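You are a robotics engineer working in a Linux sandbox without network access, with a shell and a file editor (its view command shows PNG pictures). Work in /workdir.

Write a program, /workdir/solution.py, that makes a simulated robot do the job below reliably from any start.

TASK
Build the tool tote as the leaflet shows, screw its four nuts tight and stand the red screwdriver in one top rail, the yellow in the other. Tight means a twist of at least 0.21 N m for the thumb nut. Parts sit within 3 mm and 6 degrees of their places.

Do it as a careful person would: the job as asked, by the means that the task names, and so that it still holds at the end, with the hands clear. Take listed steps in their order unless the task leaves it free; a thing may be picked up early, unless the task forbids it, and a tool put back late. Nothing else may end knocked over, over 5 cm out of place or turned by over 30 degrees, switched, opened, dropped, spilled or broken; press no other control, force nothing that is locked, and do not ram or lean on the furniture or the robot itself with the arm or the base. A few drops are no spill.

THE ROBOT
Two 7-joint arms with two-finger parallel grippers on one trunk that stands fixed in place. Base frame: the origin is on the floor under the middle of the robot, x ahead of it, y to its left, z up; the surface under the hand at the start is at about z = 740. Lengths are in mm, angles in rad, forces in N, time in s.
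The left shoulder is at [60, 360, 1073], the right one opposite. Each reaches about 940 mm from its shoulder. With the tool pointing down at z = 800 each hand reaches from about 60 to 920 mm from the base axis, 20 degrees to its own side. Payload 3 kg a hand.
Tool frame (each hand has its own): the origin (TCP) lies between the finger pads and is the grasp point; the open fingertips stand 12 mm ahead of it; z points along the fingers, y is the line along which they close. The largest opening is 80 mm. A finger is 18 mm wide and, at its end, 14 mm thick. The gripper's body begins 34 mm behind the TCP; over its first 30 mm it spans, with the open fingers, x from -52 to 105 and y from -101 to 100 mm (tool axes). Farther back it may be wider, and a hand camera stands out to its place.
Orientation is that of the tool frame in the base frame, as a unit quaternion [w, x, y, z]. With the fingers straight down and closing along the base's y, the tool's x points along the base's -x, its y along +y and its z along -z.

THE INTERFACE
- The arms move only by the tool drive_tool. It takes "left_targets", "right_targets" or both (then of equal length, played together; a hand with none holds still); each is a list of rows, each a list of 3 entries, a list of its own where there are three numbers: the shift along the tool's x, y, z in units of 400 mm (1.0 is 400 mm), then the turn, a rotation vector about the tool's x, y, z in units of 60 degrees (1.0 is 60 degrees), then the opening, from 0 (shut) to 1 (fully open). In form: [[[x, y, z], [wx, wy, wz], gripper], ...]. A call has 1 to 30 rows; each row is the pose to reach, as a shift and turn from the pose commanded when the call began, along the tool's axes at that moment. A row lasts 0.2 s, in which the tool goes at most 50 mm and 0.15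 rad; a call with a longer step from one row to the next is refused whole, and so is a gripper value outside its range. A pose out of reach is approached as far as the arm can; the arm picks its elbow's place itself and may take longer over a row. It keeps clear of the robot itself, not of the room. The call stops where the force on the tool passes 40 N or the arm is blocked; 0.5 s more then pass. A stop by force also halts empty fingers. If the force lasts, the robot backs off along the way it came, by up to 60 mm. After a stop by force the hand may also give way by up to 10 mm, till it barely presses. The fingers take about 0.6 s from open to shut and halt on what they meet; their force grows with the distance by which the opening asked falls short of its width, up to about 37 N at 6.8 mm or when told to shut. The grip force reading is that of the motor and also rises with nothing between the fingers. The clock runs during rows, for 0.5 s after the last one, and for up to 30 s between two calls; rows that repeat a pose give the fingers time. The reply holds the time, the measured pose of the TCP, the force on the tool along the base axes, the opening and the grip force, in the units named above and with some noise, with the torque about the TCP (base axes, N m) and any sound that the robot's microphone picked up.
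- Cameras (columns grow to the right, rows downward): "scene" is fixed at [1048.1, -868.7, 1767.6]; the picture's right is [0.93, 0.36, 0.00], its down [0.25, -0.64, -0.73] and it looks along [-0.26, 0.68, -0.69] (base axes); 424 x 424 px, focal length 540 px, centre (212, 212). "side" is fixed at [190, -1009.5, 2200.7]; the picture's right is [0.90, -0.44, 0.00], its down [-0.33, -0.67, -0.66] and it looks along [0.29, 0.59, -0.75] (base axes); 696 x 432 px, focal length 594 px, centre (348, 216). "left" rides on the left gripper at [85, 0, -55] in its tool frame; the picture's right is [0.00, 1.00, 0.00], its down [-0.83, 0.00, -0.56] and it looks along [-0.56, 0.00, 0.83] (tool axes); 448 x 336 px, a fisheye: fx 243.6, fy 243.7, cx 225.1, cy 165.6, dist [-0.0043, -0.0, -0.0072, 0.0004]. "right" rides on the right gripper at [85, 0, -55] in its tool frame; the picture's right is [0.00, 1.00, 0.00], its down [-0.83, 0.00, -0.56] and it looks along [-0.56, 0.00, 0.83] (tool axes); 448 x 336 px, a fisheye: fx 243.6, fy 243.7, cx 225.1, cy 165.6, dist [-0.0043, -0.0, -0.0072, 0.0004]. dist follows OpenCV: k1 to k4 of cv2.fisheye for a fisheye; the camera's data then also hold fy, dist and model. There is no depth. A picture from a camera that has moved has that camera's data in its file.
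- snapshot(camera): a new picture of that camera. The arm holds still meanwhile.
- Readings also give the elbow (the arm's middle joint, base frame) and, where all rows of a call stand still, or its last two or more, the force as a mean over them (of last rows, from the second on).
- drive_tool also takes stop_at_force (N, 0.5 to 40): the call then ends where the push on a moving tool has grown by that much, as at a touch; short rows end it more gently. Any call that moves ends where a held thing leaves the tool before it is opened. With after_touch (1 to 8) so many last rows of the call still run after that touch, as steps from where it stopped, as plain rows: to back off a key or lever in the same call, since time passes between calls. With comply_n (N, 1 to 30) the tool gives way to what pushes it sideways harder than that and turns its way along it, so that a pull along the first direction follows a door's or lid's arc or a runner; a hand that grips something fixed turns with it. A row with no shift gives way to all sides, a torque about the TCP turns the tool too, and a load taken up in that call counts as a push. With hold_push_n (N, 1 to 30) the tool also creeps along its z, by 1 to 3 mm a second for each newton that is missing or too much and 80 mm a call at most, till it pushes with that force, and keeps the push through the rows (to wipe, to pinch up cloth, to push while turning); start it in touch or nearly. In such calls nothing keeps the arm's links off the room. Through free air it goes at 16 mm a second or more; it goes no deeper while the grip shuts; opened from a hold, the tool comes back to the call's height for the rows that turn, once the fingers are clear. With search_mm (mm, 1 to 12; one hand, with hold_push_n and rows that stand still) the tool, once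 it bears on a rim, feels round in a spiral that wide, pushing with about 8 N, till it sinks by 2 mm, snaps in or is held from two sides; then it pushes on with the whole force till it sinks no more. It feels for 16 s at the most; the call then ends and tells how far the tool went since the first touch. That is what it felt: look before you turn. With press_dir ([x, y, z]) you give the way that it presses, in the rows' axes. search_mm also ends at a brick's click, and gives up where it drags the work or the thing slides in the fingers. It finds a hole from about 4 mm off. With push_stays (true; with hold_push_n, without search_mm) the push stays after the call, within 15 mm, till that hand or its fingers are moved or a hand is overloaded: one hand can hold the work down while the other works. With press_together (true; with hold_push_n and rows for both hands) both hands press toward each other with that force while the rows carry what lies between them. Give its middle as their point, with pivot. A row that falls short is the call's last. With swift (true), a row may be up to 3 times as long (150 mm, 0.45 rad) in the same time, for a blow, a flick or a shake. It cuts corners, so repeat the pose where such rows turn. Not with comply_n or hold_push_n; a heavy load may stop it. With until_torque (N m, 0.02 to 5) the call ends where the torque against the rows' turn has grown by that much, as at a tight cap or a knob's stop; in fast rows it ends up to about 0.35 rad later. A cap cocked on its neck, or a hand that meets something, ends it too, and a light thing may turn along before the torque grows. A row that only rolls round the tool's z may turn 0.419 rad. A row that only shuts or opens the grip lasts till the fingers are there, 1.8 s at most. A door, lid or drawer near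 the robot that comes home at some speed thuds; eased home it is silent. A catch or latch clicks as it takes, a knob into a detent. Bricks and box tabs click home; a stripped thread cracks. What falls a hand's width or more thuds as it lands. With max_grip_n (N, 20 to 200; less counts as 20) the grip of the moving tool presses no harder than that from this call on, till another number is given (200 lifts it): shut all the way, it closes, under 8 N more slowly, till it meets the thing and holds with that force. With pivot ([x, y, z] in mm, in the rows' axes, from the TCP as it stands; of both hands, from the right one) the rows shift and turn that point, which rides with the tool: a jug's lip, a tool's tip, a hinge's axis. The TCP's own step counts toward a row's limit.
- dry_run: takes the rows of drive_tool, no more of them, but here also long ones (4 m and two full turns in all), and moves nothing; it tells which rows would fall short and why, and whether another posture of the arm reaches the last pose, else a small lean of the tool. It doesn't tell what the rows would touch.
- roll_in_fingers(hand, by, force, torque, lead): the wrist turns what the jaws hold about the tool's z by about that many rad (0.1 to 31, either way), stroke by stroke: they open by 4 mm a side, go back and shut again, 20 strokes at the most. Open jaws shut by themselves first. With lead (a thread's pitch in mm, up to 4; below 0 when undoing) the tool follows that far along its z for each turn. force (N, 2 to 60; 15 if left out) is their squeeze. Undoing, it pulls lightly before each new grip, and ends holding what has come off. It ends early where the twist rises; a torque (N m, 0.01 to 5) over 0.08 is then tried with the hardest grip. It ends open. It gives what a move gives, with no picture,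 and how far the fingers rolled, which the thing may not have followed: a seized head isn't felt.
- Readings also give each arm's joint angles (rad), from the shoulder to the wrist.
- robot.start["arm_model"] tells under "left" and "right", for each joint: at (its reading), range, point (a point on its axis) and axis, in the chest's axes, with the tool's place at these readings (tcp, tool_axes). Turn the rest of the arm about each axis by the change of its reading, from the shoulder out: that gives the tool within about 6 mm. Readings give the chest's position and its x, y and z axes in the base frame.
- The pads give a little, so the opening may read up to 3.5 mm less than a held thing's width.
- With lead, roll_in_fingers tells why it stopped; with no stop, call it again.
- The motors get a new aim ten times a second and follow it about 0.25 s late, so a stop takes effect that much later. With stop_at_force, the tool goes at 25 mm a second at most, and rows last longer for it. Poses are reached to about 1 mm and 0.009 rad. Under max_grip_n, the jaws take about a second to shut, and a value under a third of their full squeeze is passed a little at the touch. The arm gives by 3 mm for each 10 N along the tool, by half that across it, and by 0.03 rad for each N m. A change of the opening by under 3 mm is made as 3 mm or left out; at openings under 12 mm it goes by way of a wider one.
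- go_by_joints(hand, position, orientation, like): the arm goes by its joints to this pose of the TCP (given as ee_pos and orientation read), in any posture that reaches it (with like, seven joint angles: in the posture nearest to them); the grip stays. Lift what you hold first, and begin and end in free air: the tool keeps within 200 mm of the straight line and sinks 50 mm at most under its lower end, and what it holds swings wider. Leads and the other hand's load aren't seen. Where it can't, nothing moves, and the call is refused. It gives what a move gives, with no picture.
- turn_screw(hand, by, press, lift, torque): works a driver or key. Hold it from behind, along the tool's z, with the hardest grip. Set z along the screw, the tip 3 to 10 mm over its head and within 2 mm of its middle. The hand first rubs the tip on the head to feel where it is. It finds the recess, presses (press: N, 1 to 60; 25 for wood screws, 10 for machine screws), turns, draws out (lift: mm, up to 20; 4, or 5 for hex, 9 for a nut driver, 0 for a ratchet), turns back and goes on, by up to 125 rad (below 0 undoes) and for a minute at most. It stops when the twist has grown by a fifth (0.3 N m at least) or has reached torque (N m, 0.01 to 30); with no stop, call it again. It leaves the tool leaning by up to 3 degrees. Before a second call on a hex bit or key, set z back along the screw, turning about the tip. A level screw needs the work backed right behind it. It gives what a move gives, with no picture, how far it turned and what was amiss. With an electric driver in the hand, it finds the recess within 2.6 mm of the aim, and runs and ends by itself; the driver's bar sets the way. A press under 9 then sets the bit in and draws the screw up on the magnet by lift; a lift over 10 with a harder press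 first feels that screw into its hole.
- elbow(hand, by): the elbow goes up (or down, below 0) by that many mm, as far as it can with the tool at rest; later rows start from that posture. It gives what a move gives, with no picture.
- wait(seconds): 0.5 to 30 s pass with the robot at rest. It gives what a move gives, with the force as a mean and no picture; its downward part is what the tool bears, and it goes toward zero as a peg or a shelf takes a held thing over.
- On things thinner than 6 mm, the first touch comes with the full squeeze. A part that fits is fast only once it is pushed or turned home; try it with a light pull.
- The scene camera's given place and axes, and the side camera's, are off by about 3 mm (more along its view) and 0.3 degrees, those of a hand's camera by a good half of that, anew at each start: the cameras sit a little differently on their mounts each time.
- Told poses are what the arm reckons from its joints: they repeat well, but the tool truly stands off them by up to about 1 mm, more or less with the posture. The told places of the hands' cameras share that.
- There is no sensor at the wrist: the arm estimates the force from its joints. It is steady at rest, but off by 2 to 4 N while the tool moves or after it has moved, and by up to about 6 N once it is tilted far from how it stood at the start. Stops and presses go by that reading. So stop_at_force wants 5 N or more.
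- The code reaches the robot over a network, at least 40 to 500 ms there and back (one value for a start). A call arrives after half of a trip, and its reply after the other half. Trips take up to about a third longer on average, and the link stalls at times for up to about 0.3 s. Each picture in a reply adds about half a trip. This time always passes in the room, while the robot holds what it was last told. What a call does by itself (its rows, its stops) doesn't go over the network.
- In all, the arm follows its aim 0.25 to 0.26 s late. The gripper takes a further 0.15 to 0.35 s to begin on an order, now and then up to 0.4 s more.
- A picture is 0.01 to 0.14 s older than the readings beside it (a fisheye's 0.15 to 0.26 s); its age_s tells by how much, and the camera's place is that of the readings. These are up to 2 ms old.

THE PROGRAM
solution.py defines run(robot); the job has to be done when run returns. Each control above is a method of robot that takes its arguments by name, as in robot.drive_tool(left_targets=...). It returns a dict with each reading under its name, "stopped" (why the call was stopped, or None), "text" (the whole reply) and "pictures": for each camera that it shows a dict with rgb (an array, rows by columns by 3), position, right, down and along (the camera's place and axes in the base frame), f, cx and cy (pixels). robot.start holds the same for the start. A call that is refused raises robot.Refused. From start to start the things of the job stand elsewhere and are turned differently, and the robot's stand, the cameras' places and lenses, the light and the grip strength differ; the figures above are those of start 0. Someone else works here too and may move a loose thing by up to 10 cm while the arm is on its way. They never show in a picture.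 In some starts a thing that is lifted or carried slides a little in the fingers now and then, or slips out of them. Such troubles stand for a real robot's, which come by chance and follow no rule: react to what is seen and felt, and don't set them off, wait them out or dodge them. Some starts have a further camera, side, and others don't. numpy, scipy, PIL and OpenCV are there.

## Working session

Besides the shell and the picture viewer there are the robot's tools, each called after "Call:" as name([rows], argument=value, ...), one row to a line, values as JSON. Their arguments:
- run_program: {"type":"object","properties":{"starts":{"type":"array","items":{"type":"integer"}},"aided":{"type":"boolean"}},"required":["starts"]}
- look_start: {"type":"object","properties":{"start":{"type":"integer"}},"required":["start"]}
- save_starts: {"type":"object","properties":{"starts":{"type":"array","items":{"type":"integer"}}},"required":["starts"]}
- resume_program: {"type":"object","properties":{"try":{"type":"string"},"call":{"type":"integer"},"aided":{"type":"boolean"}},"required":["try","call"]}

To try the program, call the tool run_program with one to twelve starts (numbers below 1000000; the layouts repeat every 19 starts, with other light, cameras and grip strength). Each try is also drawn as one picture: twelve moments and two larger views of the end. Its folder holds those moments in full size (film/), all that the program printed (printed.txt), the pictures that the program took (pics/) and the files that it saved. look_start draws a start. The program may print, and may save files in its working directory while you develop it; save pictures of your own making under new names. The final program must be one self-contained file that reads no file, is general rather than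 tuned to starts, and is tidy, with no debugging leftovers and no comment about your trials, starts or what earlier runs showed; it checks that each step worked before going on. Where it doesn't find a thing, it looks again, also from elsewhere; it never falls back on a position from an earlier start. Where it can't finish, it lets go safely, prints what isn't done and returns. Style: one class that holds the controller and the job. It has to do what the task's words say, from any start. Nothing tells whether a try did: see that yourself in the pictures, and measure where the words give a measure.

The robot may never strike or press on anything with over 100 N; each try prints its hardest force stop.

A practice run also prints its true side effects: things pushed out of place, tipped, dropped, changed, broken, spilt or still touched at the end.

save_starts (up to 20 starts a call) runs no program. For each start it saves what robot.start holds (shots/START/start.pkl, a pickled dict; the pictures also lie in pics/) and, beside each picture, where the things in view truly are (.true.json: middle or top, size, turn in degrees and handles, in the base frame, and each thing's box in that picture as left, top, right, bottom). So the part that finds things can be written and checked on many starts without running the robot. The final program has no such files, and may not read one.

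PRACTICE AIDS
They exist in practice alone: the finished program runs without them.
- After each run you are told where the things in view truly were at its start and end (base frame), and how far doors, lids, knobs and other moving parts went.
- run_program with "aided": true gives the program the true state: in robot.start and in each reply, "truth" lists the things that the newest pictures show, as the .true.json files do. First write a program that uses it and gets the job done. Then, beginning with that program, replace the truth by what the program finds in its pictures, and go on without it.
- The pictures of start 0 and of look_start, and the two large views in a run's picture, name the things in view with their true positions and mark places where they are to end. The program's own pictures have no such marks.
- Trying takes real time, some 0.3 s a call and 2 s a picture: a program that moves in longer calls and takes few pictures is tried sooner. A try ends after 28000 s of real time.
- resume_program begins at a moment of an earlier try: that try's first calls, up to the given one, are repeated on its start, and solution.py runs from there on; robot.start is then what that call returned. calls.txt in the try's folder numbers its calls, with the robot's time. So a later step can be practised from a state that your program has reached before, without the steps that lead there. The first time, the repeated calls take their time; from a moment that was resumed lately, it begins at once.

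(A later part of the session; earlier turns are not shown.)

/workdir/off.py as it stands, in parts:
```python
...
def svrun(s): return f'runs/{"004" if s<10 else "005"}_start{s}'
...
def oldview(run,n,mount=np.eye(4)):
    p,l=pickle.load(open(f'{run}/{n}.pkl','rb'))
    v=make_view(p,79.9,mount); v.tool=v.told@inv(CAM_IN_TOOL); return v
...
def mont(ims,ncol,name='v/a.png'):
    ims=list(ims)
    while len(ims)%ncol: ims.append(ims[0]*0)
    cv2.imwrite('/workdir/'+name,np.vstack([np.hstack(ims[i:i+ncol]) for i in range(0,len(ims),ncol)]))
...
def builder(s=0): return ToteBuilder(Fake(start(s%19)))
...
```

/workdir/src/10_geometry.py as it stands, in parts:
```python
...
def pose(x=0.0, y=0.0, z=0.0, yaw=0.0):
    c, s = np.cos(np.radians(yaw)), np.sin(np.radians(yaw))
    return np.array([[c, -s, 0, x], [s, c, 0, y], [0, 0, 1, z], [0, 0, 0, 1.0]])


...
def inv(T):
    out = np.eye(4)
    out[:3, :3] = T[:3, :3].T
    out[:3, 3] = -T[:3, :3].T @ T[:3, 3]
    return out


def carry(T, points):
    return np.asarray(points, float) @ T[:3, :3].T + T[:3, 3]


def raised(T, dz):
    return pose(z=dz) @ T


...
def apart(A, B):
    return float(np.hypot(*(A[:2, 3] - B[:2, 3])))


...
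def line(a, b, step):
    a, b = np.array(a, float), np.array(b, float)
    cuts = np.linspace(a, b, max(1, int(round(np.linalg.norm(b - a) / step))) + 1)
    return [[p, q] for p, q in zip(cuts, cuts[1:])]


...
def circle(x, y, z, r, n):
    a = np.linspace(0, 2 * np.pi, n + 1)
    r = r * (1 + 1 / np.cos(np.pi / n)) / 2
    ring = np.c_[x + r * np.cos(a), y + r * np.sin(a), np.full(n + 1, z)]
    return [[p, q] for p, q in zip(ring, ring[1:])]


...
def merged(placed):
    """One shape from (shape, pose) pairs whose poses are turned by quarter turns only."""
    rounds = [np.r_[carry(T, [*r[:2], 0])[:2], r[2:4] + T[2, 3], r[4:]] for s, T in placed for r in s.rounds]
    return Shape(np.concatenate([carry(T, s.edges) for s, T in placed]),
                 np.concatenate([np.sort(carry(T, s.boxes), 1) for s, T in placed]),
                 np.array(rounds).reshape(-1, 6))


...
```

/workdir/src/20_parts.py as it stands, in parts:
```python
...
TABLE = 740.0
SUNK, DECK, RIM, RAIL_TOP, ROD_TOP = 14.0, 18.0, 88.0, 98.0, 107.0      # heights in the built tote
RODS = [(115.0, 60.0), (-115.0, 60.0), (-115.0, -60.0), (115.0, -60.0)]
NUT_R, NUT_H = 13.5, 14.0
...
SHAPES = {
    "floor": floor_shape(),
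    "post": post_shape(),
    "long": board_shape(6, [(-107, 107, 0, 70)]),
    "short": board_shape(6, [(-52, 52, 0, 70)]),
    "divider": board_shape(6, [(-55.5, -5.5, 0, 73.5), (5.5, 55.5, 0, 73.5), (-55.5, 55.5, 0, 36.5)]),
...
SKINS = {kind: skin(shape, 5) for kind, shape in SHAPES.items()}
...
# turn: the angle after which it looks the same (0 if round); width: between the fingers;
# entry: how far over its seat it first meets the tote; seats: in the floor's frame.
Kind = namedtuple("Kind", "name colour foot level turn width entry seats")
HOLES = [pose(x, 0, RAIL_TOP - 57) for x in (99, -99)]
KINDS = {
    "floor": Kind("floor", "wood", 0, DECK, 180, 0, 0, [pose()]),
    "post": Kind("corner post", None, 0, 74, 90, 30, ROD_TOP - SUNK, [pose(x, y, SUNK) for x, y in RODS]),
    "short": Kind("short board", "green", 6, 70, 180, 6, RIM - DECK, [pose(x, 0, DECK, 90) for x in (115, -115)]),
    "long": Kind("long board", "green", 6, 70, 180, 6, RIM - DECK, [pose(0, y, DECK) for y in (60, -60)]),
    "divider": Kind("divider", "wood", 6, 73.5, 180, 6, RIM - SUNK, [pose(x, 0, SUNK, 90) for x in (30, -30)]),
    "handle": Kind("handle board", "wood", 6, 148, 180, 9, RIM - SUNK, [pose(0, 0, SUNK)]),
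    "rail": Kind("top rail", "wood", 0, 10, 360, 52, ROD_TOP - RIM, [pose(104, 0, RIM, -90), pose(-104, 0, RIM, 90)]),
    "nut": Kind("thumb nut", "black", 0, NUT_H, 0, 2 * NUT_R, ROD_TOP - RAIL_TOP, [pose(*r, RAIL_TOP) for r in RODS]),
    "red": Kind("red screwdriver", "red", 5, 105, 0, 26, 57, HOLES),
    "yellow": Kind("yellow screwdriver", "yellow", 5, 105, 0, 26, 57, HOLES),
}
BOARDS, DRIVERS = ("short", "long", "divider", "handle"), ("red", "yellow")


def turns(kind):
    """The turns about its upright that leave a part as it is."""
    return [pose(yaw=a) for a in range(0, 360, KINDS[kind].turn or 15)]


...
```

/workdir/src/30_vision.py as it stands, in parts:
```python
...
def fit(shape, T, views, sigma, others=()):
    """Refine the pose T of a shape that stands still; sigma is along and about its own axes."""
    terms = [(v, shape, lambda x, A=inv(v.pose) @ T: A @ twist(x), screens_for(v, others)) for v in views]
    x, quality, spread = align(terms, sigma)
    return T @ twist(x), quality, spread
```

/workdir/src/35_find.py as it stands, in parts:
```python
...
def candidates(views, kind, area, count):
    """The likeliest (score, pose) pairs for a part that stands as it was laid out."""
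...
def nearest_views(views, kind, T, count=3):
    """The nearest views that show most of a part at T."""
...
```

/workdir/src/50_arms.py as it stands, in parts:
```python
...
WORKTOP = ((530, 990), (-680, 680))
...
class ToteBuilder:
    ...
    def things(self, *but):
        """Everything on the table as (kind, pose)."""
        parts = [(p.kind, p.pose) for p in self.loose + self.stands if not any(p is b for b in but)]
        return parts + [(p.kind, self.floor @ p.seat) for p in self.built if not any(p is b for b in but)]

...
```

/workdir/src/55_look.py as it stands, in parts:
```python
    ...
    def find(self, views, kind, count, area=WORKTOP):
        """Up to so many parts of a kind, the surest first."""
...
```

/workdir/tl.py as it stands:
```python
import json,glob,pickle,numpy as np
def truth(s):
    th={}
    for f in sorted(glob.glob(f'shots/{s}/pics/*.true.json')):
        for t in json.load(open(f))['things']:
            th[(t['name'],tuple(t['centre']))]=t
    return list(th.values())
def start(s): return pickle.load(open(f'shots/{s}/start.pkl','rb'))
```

```bash
cd /workdir && cat src/50_arms.py src/55_look.py src/dev.txt x/e2.txt off.py
```

```text
# ---------------------------------------------------------------- the job

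HANDS = ("left", "right")
SIDE = {"left": 1, "right": -1}
WORKTOP = ((530, 990), (-680, 680))


class Trouble(Exception):
    """A step did not go as planned."""


class ToteBuilder:
    def __init__(self, robot):
        self.robot = robot
        self.now = robot.start
        chest = np.eye(4)
        chest[:3, :3], chest[:3, 3] = np.array(self.now["chest axes"]).T, self.now["chest position"]
        self.shoulder = {h: carry(chest, robot.start["arm_model"][h]["point"][1]) for h in HANDS}
        self.aim = {h: self.tcp(h) for h in HANDS}          # the pose last commanded
        self.opening = {h: 80.0 for h in HANDS}
        self.mount = {h: np.eye(4) for h in HANDS}          # how each camera truly sits
        self.held = {h: None for h in HANDS}
        self.floor = None
        self.loose = []                                     # parts on the table
        self.built = []                                     # parts in the tote, each with its seat
        self.stands = []                                    # the boards' rack and the screwdrivers' block

    # ------------------------------------------------------------ the arms

    def tcp(self, hand):
        w, *xyz = self.now[hand + "_orientation"]
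        T = pose(*self.now[hand + "_ee_pos"])
        T[:3, :3] = Rotation.from_quat([*xyz, w]).as_matrix()
        return T

    def width(self, hand):
        return self.now[hand + "_gripper_width"]

    def bearing(self, hand, point):
        arm = point - self.shoulder[hand]
        return np.degrees(np.arctan2(arm[1], arm[0]))

    def reaches(self, hand, T, spare=4.0):
        stretch, turn = posture(self.shoulder[hand], T)
        return stretch > spare and turn > 10

    def pulled_in(self, hand, T, spare=4.0):
        """T, drawn toward the shoulder as far as the arm's length asks."""
        inward = unit((self.shoulder[hand] - T[:3, 3]) * (1, 1, 0))
        for _ in range(3):
            T = pose(*inward * max(0.0, spare - posture(self.shoulder[hand], T)[0])) @ T
        return T

    def drive(self, hand, path, **options):
        """Take the tool through the poses, one to a row. Tells whether it was stopped by a force."""
        for first in range(0, len(path), 20):
            part = path[first:first + 20]
            steps = [untwist(inv(self.aim[hand]) @ T) for T in part]
            rows = [[(s[:3] / 400).tolist(), (s[3:] / 60).tolist(), self.opening[hand] / 80] for s in steps]
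            self.now = self.robot.drive_tool(**{hand + "_targets": rows}, **options)
            short = "out of reach" in self.now["text"]
            self.aim[hand] = part[-1]
            miss = untwist(inv(part[-1]) @ self.tcp(hand))
            if self.now["stopped"] or short or np.linalg.norm(miss[:3]) > 6 or np.linalg.norm(miss[3:]) > 3:
                self.aim[hand] = self.tcp(hand)
                if short or not options:
                    raise Trouble(f"the {hand} arm did not get where it was sent")
                return True
        return False

    def move(self, hand, T, step=40.0, turn=7.5, rest=0, **options):
        return self.drive(hand, between(self.shoulder[hand], self.aim[hand], T, step, turn) + [T] * rest, **options)

    def grip(self, hand, opening):
        self.opening[hand] = float(opening)
        self.drive(hand, [self.aim[hand]] * 2)
        return self.width(hand)

    def settle(self, hand, T, points, within=0.45):
        """Move to T, and correct till these points of the tool's frame are where they should be."""
        for _ in range(4):
            self.move(hand, T, step=15, rest=1)
            miss = np.linalg.norm((carry(self.tcp(hand), points) - carry(T, points))[:, :2], axis=1).max()
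            if miss < within:
                break
            self.aim[hand] = T @ twist(0.6 * untwist(inv(T) @ self.tcp(hand)))

    def travel(self, hand, T, rest=0):
        """Take the hand to T over everything on the table, with the other hand out of the way."""
        other = HANDS[hand == "left"]
        if apart(self.aim[other], self.home(other)) > 5 and apart(T, self.home(hand)) > 5:
            self.travel(other, self.home(other))
        shoulder, start, part = self.shoulder[hand], self.aim[hand], self.held[hand]
        cloud = self.cloud()
        low = 835 + (start[2, 3] - (start @ part.grasp)[2, 3]) if part else 935
        for height in np.arange(max(low, min(start[2, 3], T[2, 3])), 1150, 20):
            A, B = (raised(P, max(0.0, height - P[2, 3])) for P in (start, T))
            across = [self.pulled_in(hand, P) for P in [A] + between(shoulder, A, B, 36)]
            if all(self.room(P, 80, cloud, part) > 20 for P in across):
                break
        path = between(shoulder, start, across[0], 30) + across[1:] + between(shoulder, across[-1], T, 30)
        self.drive(hand, path + [T] * rest)

    def home(self, hand):
        return tool((430, SIDE[hand] * 480, 1050))

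    # ------------------------------------------------------------ room for the hand

    def things(self, *but):
        """Everything on the table as (kind, pose)."""
        parts = [(p.kind, p.pose) for p in self.loose + self.stands if not any(p is b for b in but)]
        return parts + [(p.kind, self.floor @ p.seat) for p in self.built if not any(p is b for b in but)]

    def cloud(self, *but):
        return np.concatenate([np.zeros((0, 3))] + [carry(T, SKINS[kind]) for kind, T in self.things(*but)])

    def room(self, T, opening, cloud, part=None):
        """The gap, up to 25 mm, that the hand at T and the part in it leave to the table and the cloud's points."""
        lowest = carry(T, RIG_CORNERS)[:, 2].min()
        near = cloud[(np.abs(cloud[:, :2] - T[:2, 3]).max(1) < 240)]
        gaps = [25, lowest - TABLE]
        for shape, place, floor, radius in [(RIG, T, lowest, 260), (solid(fingers(opening)), T, T[2, 3] - 20, 100)] + \
                ([(SHAPES[part.kind], T @ part.grasp, 0, 190)] if part else []):
            close = near[(near[:, 2] > floor - 25) & (np.linalg.norm(near - place[:3, 3], axis=1) < radius)]
            gaps.append(distance(shape, carry(inv(place), close)).min(initial=25))
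        return min(gaps)

    # ------------------------------------------------------------ looking

    def look(self, hand):
        picture = self.robot.snapshot(camera=hand)["pictures"][hand]
        view = make_view(picture, self.width(hand), self.mount[hand])
        view.by = hand
        return view

    def look_from(self, hand, T):
        self.travel(hand, self.pulled_in(hand, T, 8), rest=2)
        return self.look(hand)

    def sweep(self, hand, shift=0.0):
        """Pictures of the hand's half of the table: along its near edge, and back along the far one."""
        self.opening[hand] = 80.0
        ys = SIDE[hand] * (np.array([520, 350, 180, 10]) - shift)
        stations = [(650 + shift, y, 975, -15) for y in ys] + [(830 - shift, y, 955, 10) for y in ys[::-1]]
        return [self.look_from(hand, tool((x, y, z), self.bearing(hand, (x, y, z)) / 2, lean))
                for x, y, z, lean in stations]

    def calibrate(self, hand):
        """Find how the camera sits on the hand from pictures of the floor with only the last joint turned."""
        spot = self.pulled_in(hand, tool((*self.floor[:2, 3], 935)), 30)[:3, 3]
        shots = []
        for turn in (-90, 0, 90, 180):
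            view = self.look_from(hand, tool(spot, self.bearing(hand, spot) - SIDE[hand] * turn))
            T, quality, spread = fit(SHAPES["floor"], self.floor, [view], (4, 4, 3, 0.4, 0.4, 1.5))
            if quality > 0.55 and spread[:3].max() < 0.5:
                shots.append((view.told, inv(view.pose) @ T))
        if len(shots) < 3:
            return False
        points = [(x, y, z) for x, y in RODS for z in (DECK, ROD_TOP)]

        def misses(x):
            floor = carry(self.floor @ pose(x[6], x[7], 0, x[8]), points)
            gaps = [carry(told @ twist(x) @ seen, points) - floor for told, seen in shots]
            return np.r_[np.ravel(gaps), x[:3] / 2, x[3:6] / 0.2]

        x = least_squares(misses, np.zeros(9)).x
        self.mount[hand] = twist(x)
        self.floor = self.floor @ pose(x[6], x[7], 0, x[8])
        return True

    def screens(self, T, *but):
        return [(SHAPES[kind], place) for kind, place in self.things(*but) if apart(place, T) < 260]

    def find(self, views, kind, count, area=WORKTOP):
        """Up to so many parts of a kind, the surest first."""
        rated = []
        for score, T in candidates(views, kind, area, count + 4):
            near = nearest_views(views, kind, T)
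            ways = [T, T @ pose(yaw=180)] if kind == "rail" else [T]
            foot = [(SHAPES["rack"], raised(T, -6))] if kind in BOARDS else []
            sigma = (6 if kind in BOARDS else 3, 3, 0, 0, 0, 3 if KINDS[kind].turn else 0)
            T, quality, _ = max((fit(SHAPES[kind], P, near, sigma, foot) for P in ways), key=lambda f: f[1])
            rated.append((score, quality, T))
        return rated



# ======================================================================= dev
import builtins, pickle, time, traceback
np.set_printoptions(precision=2, suppress=True, linewidth=200)
LOG = open('log.txt', 'w')
def log(*a): builtins.print(*a, file=LOG, flush=True)
class Spy:
    def __init__(s, robot): s.r = robot; s.start = robot.start; s.Refused = robot.Refused; s.n = 0; s.last = robot.start; s.truth = {}; s.k = 0
    def __getattr__(s, name):
        def call(**kw):
            r = getattr(s.r, name)(**kw); s.n += 1
            if name == 'snapshot':
                cam = kw['camera']
                pickle.dump((r['pictures'][cam], cam, {k: v for k, v in s.last.items() if k not in ('pictures', 'arm_model')}, r.get('truth')), open(f'p{s.k:03d}.pkl', 'wb'))
                log(f'  #{s.n} pic {s.k} {cam}'); s.k += 1; s.shot = r
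                return r
            if name == 'dry_run': return r
            s.last = r
            h = kw.get('hand') or ('left' if 'left_targets' in kw else 'right')
            extra = [l for l in r['text'].split('\n') if not l.startswith(('left', 'right', 'time_s', 'chest', 'truth')) or ' hand ' in l]
            o = {k: (len(v) if k.endswith('targets') else v) for k, v in kw.items() if k != 'hand'}
            log(f"  #{s.n} t={r['time_s']} {name[:5]} {h[0]} {list(o.values())} p={r[h+'_ee_pos']} F={r[h+'_wrist_force']} T={r[h+'_torque']} w={r[h+'_gripper_width']} g={r[h+'_grip_force']}", r['stopped'] or '', *extra)
            return r
        return call
def run(robot):
    robot = Spy(robot); b = ToteBuilder(robot); V = []
    for h in HANDS: V += b.sweep(h)
    b.floor = max(b.find(V, 'floor', 1), key=lambda r: r[0] * r[1])[2]
    for h in HANDS[::-1]:
        log(h, b.calibrate(h), untwist(b.mount[h]), untwist(b.floor))
    log(list(robot.shot))
    pickle.dump((b.mount, b.floor), open('cal.pkl', 'wb'))
import glob,pickle,json,sys,time
exec(''.join(open(f).read() for f in sorted(glob.glob('/workdir/src/*.py'))))
from tl import truth,start
def svrun(s): return f'runs/{"004" if s<10 else "005"}_start{s}'
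CAM_IN_TOOL=np.eye(4); CAM_IN_TOOL[:3,:3]=np.array([[0,1,0],[-.8275,0,-.5614],[-.5614,0,.8275]]).T; CAM_IN_TOOL[:3,3]=(85,0,-55)
def oldview(run,n,mount=np.eye(4)):
    p,l=pickle.load(open(f'{run}/{n}.pkl','rb'))
    v=make_view(p,79.9,mount); v.tool=v.told@inv(CAM_IN_TOOL); return v
def R(n,s): return f'/workdir/runs/{n:03d}_start{s}'
def pv(run,k,mount=np.eye(4)):
    p,cam,l,tr=pickle.load(open(f'{run}/p{k:03d}.pkl','rb'))
    v=make_view(p,l[cam+'_gripper_width'],mount); v.truth=tr; v.cam=cam; v.last=l; v.raw=p['rgb']
    w,*xyz=l[cam+'_orientation']; v.tool=pose(*l[cam+'_ee_pos']); v.tool[:3,:3]=Rotation.from_quat([*xyz,w]).as_matrix()
    return v
def tpose(t,dyaw=0): return pose(t['centre'][0],t['centre'][1],t['foot_top_z'][0],t['yaw']+dyaw)
def draw(v,items=(),sc=3,others=(),gamma=.8):
    im=cv2.resize((255*(getattr(v,'raw',v.rgb)[:,:,::-1].clip(0,255)/255)**gamma).astype(np.uint8),None,fx=sc,fy=sc,interpolation=cv2.INTER_CUBIC)
    for i,(shape,T) in enumerate(items):
        A=inv(v.pose)@T
        e=seen_edges(v,shape,A,screens_for(v,list(others)+[it for j,it in enumerate(items) if j!=i]))
        for a,b in pixels(v,carry(A,e)):
            a,b=a+.3*(b-a),a+.7*(b-a)
            cv2.line(im,tuple(np.rint(((a+.5)*sc-.5)*16).astype(int)),tuple(np.rint(((b+.5)*sc-.5)*16).astype(int)),(255,0,255),1,cv2.LINE_AA,4)
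    return im
def mont(ims,ncol,name='v/a.png'):
    ims=list(ims)
    while len(ims)%ncol: ims.append(ims[0]*0)
    cv2.imwrite('/workdir/'+name,np.vstack([np.hstack(ims[i:i+ncol]) for i in range(0,len(ims),ncol)]))
np.set_printoptions(precision=2,suppress=True,linewidth=170)
class Fake:
    def __init__(s,st): s.start=st
def builder(s=0): return ToteBuilder(Fake(start(s%19)))
if __name__=='__main__':
    n,s,sc,nc=int(sys.argv[1]),int(sys.argv[2]),float(sys.argv[3]),int(sys.argv[4])
    mont([draw(pv(R(n,s),int(k)),sc=sc) for k in sys.argv[5:]],nc)
```

```bash
cd /workdir && cat tl.py && cat x/e1.txt && ls runs shots v | head -120
```

```text
import json,glob,pickle,numpy as np
def truth(s):
    th={}
    for f in sorted(glob.glob(f'shots/{s}/pics/*.true.json')):
        for t in json.load(open(f))['things']:
            th[(t['name'],tuple(t['centre']))]=t
    return list(th.values())
def start(s): return pickle.load(open(f'shots/{s}/start.pkl','rb'))
def tp(t): return pose(t['centre'][0], t['centre'][1], t['foot_top_z'][0], t['yaw'])
def run(robot):
    robot = Spy(robot); b = ToteBuilder(robot); h = 'right'
    tr = robot.start['truth']
    F = tp([t for t in tr if 'floor' in t['name']][0])
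    P = sorted([tp(t) for t in tr if 'post' in t['name']], key=lambda T: np.linalg.norm(T[:3, 3] - b.shoulder[h]))
    b.move('left', tool((450, 450, 1100)))
    # floor views
    c = F[:3, 3]; V = []
    for yaw, d, z in ((0, 60, 930), (90, 60, 930), (180, 100, 930), (-60, 60, 930), (30, 100, 880)):
        p = c - pose(yaw=yaw)[:3, :3] @ (d, 0, 0) - (30, 30, 0); p[2] = z
        b.move(h, tool(p, yaw), rest=2); V.append(b.look(h))
    V.append(b.look(h))
    for v in V:
        T, q, s = fit(SHAPES['floor'], F, [v], [3, 3, 3, .3, .3, 1]); log(untwist(inv(F) @ T), round(q, 2))
    F = fit(SHAPES['floor'], F, V, [3, 3, 3, .1, .1, 1])[0]
    rods = sorted([F @ pose(x, y, SUNK) for x, y in RODS], key=lambda T: np.linalg.norm(T[:3, 3] - b.shoulder[h]))
    for post, rod in list(zip(P, rods))[:2]:
        yaw = wrap(yaw_of(post), 90)
        b.move(h, raised(b.aim[h], 960 - b.aim[h][2, 3]))
        G = tool(post[:3, 3] + (0, 0, 66), yaw)
        b.opening[h] = 60
        b.move(h, raised(G, 154)); b.move(h, raised(G, 45), rest=2); v = b.look(h)
        T, q, s = fit(SHAPES['post'], post, [v], [3, 3, 1, .1, .1, 2]); log('post', untwist(inv(post) @ T), q, s)
        b.move(h, G, rest=2, stop_at_force=10); b.look(h)
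        b.grip(h, 0); b.look(h); b.grip(h, 0)
        held = inv(b.tcp(h)) @ post; held[:2, 3] = 0
        b.move(h, raised(G, 154), rest=2); b.look(h)
        yaw = wrap(yaw_of(rod), 90)
        G = tool(rod[:3, 3] + (0, 0, 66), yaw)
        b.move(h, raised(G, 142)); b.move(h, raised(G, 125), rest=2); b.look(h)
        b.move(h, raised(G, 100), rest=2); b.look(h); log('err', untwist(inv(raised(G, 100)) @ b.tcp(h)))
        if b.move(h, raised(G, 75), step=5, stop_at_force=6):
            b.look(h)
            b.drive(h, [b.aim[h]] * 5, hold_push_n=8, search_mm=4); b.aim[h] = b.tcp(h)
            G[:2, 3] = b.aim[h][:2, 3]
        b.look(h)
        b.move(h, raised(G, -3), step=10, stop_at_force=8); log('depth', b.tcp(h)[2, 3] - G[2, 3]); b.look(h)
        b.grip(h, 60); b.look(h)
        b.move(h, raised(G, 60), rest=2); b.look(h)
    # drag
    b.move(h, G, stop_at_force=10); b.grip(h, 0)
    D = pose(-30, 20) @ F @ pose(yaw=20) @ inv(F)
    b.move(h, D @ G, step=10, turn=3, rest=2); b.look(h)
    b.grip(h, 60); b.move(h, raised(D @ G, 120), rest=2); v = b.look(h)
    T, q, s = fit(SHAPES['floor'], D @ F, [v], [3, 3, 3, .3, .3, 2]); log(untwist(inv(D @ F) @ T), round(q, 2))
runs:
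002_start0
003_start0
004_start0
004_start1
004_start2
004_start3
004_start4
004_start5
004_start6
004_start7
004_start8
004_start9
005_start10
005_start11
005_start12
005_start13
005_start14
005_start15
005_start16
005_start17
005_start18
006_start0
007_start10
007_start15
007_start16
008_start19
008_start20
008_start21
008_start22
008_start27
008_start29
008_start33
008_start37

shots:
0
1
10
11
12
13
14
15
16
17
18
2
3
4
5
6
7
8
9

v:
a.png
a1.png
a2.png
a3.png
all_scene.png
b.png
s0_left.png
s0_right.png
s0_scene.png
s0_side.png
```

View /workdir/start0/pics/000_scene.png

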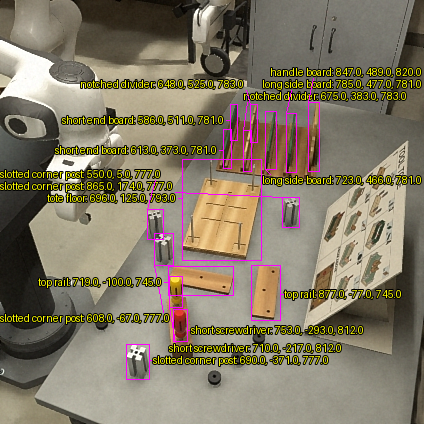

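```bash
cd /workdir && python - <<'E'
import re
p='src/20_parts.py'; s=open(p).read()
s=s.replace('''# entry: how far over its seat it first meets the tote; seats: in the floor's frame.
Kind = namedtuple("Kind", "name colour foot level turn width entry seats")''','''# sure: the least rating at which it counts as found; entry: how far over its seat it first meets the tote;
# seats: its places in the floor's frame.
Kind = namedtuple("Kind", "name colour foot level turn width sure entry seats")''')
a=s.index('KINDS = {'); b=s.index('def turns')
s=s[:a]+'''KINDS = {
    "floor": Kind("floor", "wood", 0, DECK, 180, 0, 0.1, 0, [pose()]),
    "post": Kind("corner post", None, 0, 74, 90, 30, 0.09, 93, [pose(x, y, SUNK) for x, y in RODS]),
    "short": Kind("short board", "green", 6, 70, 180, 6, 0.1, 70, [pose(x, 0, DECK, 90) for x in (115, -115)]),
    "long": Kind("long board", "green", 6, 70, 180, 6, 0.1, 70, [pose(0, y, DECK) for y in (60, -60)]),
    "divider": Kind("divider", "wood", 6, 73.5, 180, 6, 0.1, 74, [pose(x, 0, SUNK, 90) for x in (30, -30)]),
    "handle": Kind("handle board", "wood", 6, 148, 180, 9, 0.1, 74, [pose(0, 0, SUNK)]),
    "rail": Kind("top rail", "wood", 0, 10, 360, 52, 0.45, 19, [pose(104, 0, RIM, -90), pose(-104, 0, RIM, 90)]),
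    "nut": Kind("thumb nut", "black", 0, NUT_H, 0, 2 * NUT_R, 0.35, 9, [pose(*r, RAIL_TOP) for r in RODS]),
    "red": Kind("red screwdriver", "red", 5, 105, 0, 26, 0.04, 57, HOLES[:1]),
    "yellow": Kind("yellow screwdriver", "yellow", 5, 105, 0, 26, 0.04, 57, HOLES[1:]),
}
BOARDS, DRIVERS = ("short", "long", "divider", "handle"), ("red", "yellow")
IN_RACK = [(kind, pose(x, y, 6)) for kind, x, y in [("short", 70, -126), ("short", -70, -126), ("divider", 72, -63),
                                                    ("divider", -72, -63), ("long", 0, 0), ("long", 0, 63),
                                                    ("handle", 0, 126)]]


'''+s[b:]
open(p,'w').write(s)
p='src/55_look.py'; s=open(p).read()
a=s.index('    def find(')
s=s[:a]+'''    def find(self, views, kind, count=1, area=WORKTOP):
        """The poses of up to so many parts of a kind that stand outside the tote, the surest first."""
        found = []
        for score, T in candidates(views, kind, area, count + 4):
            if kind != "floor" and (np.abs((inv(self.floor) @ T)[:2, 3]) < (137, 82)).all():
                continue
            near = nearest_views(views, kind, T)
            shape = self.tote() if kind == "floor" else SHAPES[kind]
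            ways = [T, T @ pose(yaw=180)] if kind in ("rail", "floor") else [T]
            foot = [(SHAPES["rack"], raised(T, -6))] if kind in BOARDS else []
            sigma = (6 if kind in BOARDS else 3, 3, 0, 0, 0, 3 if KINDS[kind].turn else 0)
            T, quality, _ = max((fit(shape, P, near, sigma, foot) for P in ways), key=lambda f: f[1])
            if score * quality > KINDS[kind].sure:
                found.append((score * quality, T))
        return [T for _, T in sorted(found, key=lambda f: -f[0])[:count]]

    def wanted(self, kind):
        """The seats of a kind that are still empty."""
        return [seat for seat in KINDS[kind].seats
                if not any(p.kind == kind and apart(p.seat, seat) < 10 for p in self.built)]

    def find_boards(self, views):
        """The rack and the boards that are still wanted, traced from the tall handle board."""
        for handle in self.find(views, "handle"):
            ways = [handle @ pose(yaw=a) @ inv(IN_RACK[-1][1]) for a in (0, 180)]
            load = merged([(SHAPES[kind], place) for kind, place in IN_RACK if self.wanted(kind)])
            rack = max((fit(load, T, nearest_views(views, "rack", T, 4), (3, 2, 0, 0, 0, 1.5), [(SHAPES["rack"], T)])
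                        for T in ways), key=lambda f: f[1])[0]
            self.stands.append(SimpleNamespace(kind="rack", pose=rack))
            for kind in BOARDS:
                fits = []
                for place in [place for k, place in IN_RACK if k == kind]:
                    others = [(SHAPES[k], rack @ P) for k, P in IN_RACK if P is not place and self.wanted(k)]
                    near = nearest_views(views, kind, rack @ place, 4)
                    fits.append(fit(SHAPES[kind], rack @ place, near, (20, 1, 0, 1, 0, 0.5),
                                    others + [(SHAPES["rack"], rack)]))
                fits = sorted(fits, key=lambda f: -f[1])[:len(self.wanted(kind))]
                self.loose += [SimpleNamespace(kind=kind, pose=T, q=quality) for T, quality, _ in fits if quality > 0.3]

    def recognise(self, views):
        """Find all that is not yet in the tote. Tells whether nothing is missing."""
        self.loose, self.stands = [], []
        if self.wanted("handle"):
            self.find_boards(views)
        for kind in ("post", "rail", "nut") + DRIVERS:
            if self.wanted(kind):
                self.loose += [SimpleNamespace(kind=kind, pose=T) for T in self.find(views, kind, len(self.wanted(kind)))]
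        feet = np.array([p.pose[:2, 3] for p in self.loose if p.kind in DRIVERS])
        if len(feet) == 2:
            along = np.degrees(np.arctan2(*(feet[1] - feet[0])[::-1]))
            self.stands.append(SimpleNamespace(kind="block", pose=pose(*feet.mean(0), TABLE, along)))
        return all(sum(p.kind == kind for p in self.loose) == len(self.wanted(kind)) for kind in KINDS)

    def tote(self):
        """All that is built, as one shape in the floor's frame."""
        return merged([(SHAPES[p.kind], p.seat) for p in self.built])

'''
open(p,'w').write(s)
p='src/50_arms.py'; s=open(p).read()
s=s.replace("self.built = []                                     # parts in the tote, each with its seat","self.built = [SimpleNamespace(kind=\"floor\", seat=pose())]       # parts in the tote")
open(p,'w').write(s)
E
cat > w.py <<'E'
from off import *
def world(s):
    b=builder(s); V=[oldview(svrun(s),f'sv{k}') for k in range(12)]
    b.floor=b.find(V,'floor')[0]; ok=b.recognise(V)
    tr=truth(s); out=[]
    for p in b.loose:
        if p.kind=='nut': continue
        d=min(np.hypot(*(np.array(t['centre'][:2])-p.pose[:2,3])) for t in tr)
        if p.kind in BOARDS: out.append(f"{p.kind[0]}{p.q:.2f}/{d:.0f}")
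        elif d>5: out.append(f'{p.kind}!{d:.0f}')
    pickle.dump((b.floor,b.loose,b.stands),open(f'x/w{s}.pkl','wb'))
    print(s,ok,len(b.loose),*out,flush=True)
if __name__=='__main__':
    for s in map(int,sys.argv[1:]): world(s)
E
export OMP_NUM_THREADS=1 OPENBLAS_NUM_THREADS=1; (python w.py 0 1 2 3 4 5 6 7 8 9 > x/o1 2>&1 &) ; time python w.py 10 11 12 13 14 15 16 17 18 > x/o2 2>&1; sleep 25; cat x/o1 x/o2
```

```text
0 False 18 s0.77/5 s0.68/5 l0.73/3 l0.72/3 d0.65/4 d0.61/4 h0.70/4 post!6
1 True 19 s0.86/1 s0.83/2 l0.85/3 l0.80/2 d0.88/2 d0.79/2 h0.79/3
2 True 19 s0.82/2 s0.72/3 l0.88/4 l0.65/4 d0.79/2 d0.74/3 h0.86/3
3 True 19 s0.84/4 s0.79/4 l0.72/3 l0.67/3 d0.77/5 d0.72/4 h0.68/4
4 True 19 s0.77/2 s0.72/2 l0.62/3 l0.59/3 d0.74/3 d0.69/2 h0.67/2 red!6
5 True 19 s0.83/2 s0.81/1 l0.82/2 l0.66/2 d0.78/2 d0.72/1 h0.65/2
6 True 19 s0.80/1 s0.79/1 l0.81/2 l0.80/2 d0.81/3 d0.72/2 h0.69/4
7 True 19 s0.76/3 s0.75/3 l0.89/2 l0.87/3 d0.84/2 d0.78/2 h0.84/3
8 True 19 s0.81/2 s0.79/3 l0.85/3 l0.77/3 d0.78/2 d0.76/2 h0.72/3
9 True 19 s0.81/3 s0.73/1 l0.77/2 l0.67/2 d0.79/3 d0.74/2 h0.75/3
10 True 19 s0.68/2 s0.63/1 l0.72/0 l0.71/1 d0.72/1 d0.67/1 h0.77/0
11 True 19 s0.85/3 s0.72/2 l0.81/3 l0.78/2 d0.79/2 d0.78/3 h0.67/1
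12 True 19 s0.61/3 s0.43/3 l0.67/3 l0.66/3 d0.70/4 d0.66/4 h0.65/5
13 True 19 s0.76/2 s0.72/2 l0.72/1 l0.69/2 d0.69/2 d0.61/2 h0.64/2 yellow!42
14 True 19 s0.69/4 s0.65/2 l0.80/5 l0.65/4 d0.69/2 d0.62/5 h0.50/5
15 False 18 s0.83/3 s0.79/1 l0.77/3 l0.73/4 d0.68/1 d0.64/3 h0.67/2
16 True 19 s0.82/3 s0.45/3 l0.65/2 l0.44/3 d0.67/2 d0.55/4 h0.62/3 yellow!37
17 True 19 s0.79/2 s0.76/3 l0.81/2 l0.79/3 d0.80/2 d0.73/2 h0.77/3
18 False 18 s0.81/5 s0.76/4 l0.79/3 l0.65/6 d0.69/5 d0.68/4 h0.72/3
real	1m34.801s
user	1m33.391s
sys	0m0.670s
```

```bash
cd /workdir && cat >> off.py <<'E'

COL={'floor':(90,160,210),'post':(60,60,60),'short':(0,150,0),'long':(0,150,0),'divider':(0,110,190),'handle':(200,0,0),'rail':(0,120,255),'nut':(0,0,0),'red':(0,0,255),'yellow':(0,200,230),'rack':(200,200,200),'block':(170,170,170)}
def plot(items,title='',sc=.42,extra=()):
    im=np.full((int(560*sc),int(1240*sc),3),255,np.uint8)
    P=lambda p: np.c_[(660-p[:,1])*sc,(1030-p[:,0])*sc].round().astype(np.int32)
    for y in (360,-360): cv2.circle(im,tuple(P(np.array([[60,y]]))[0].tolist()),int(800*sc),(225,225,225),1)
    cv2.line(im,*[tuple(q) for q in P(np.array([[515,700],[515,-700]])).tolist()],(180,180,180))
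    for k,T in sorted(items,key=lambda i:i[0] not in('rack','block','floor')):
        cv2.fillConvexPoly(im,cv2.convexHull(P(carry(T,SKINS[k]))),COL[k])
    for k,T in extra: cv2.polylines(im,[cv2.convexHull(P(carry(T,SKINS[k])))],True,(255,0,255))
    cv2.putText(im,title,(4,14),0,.5,(0,0,0)); im[-1]=0; im[:,-1]=0
    return im
def load(s):
    b=builder(s); b.floor,b.loose,b.stands=pickle.load(open(f'/workdir/x/w{s}.pkl','rb')); return b
E
python - <<'E'
exec(open('off.py').read().replace("__name__=='__main__'","False"))
mont([plot(load(s).things(),str(s)) for s in range(19)],3)
for s in (0,13,15,16,18):
    b=load(s); print(s,[(k,len(b.wanted(k))-sum(p.kind==k for p in b.loose)) for k in KINDS if len(b.wanted(k))!=sum(p.kind==k for p in b.loose)],[p.pose[:2,3] for p in b.loose if p.kind in DRIVERS],[t['centre'] for t in truth(s) if 'screwd' in t['name']])
E
```

```text
0 [('nut', 1)] [array([ 751.87, -291.56]), array([ 709.6 , -217.69])] [[753.0, -293.0, 812.0], [710.0, -217.0, 812.0]]
13 [] [array([ 923.2 , -316.29]), array([ 946.31, -240.62])] [[927.0, -315.0, 812.0], [906.0, -230.0, 812.0]]
15 [('post', 1)] [array([ 928.29, -359.68]), array([ 935.51, -273.92])] [[929.0, -360.0, 812.0], [939.0, -272.0, 812.0]]
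16 [] [array([ 927.93, -312.18]), array([ 966.43, -224.91])] [[929.0, -311.0, 812.0], [929.0, -223.0, 812.0]]
18 [('post', 1)] [array([ 773.54, -339.26]), array([ 748.99, -256.36])] [[776.0, -339.0, 812.0], [750.0, -255.0, 812.0]]
```

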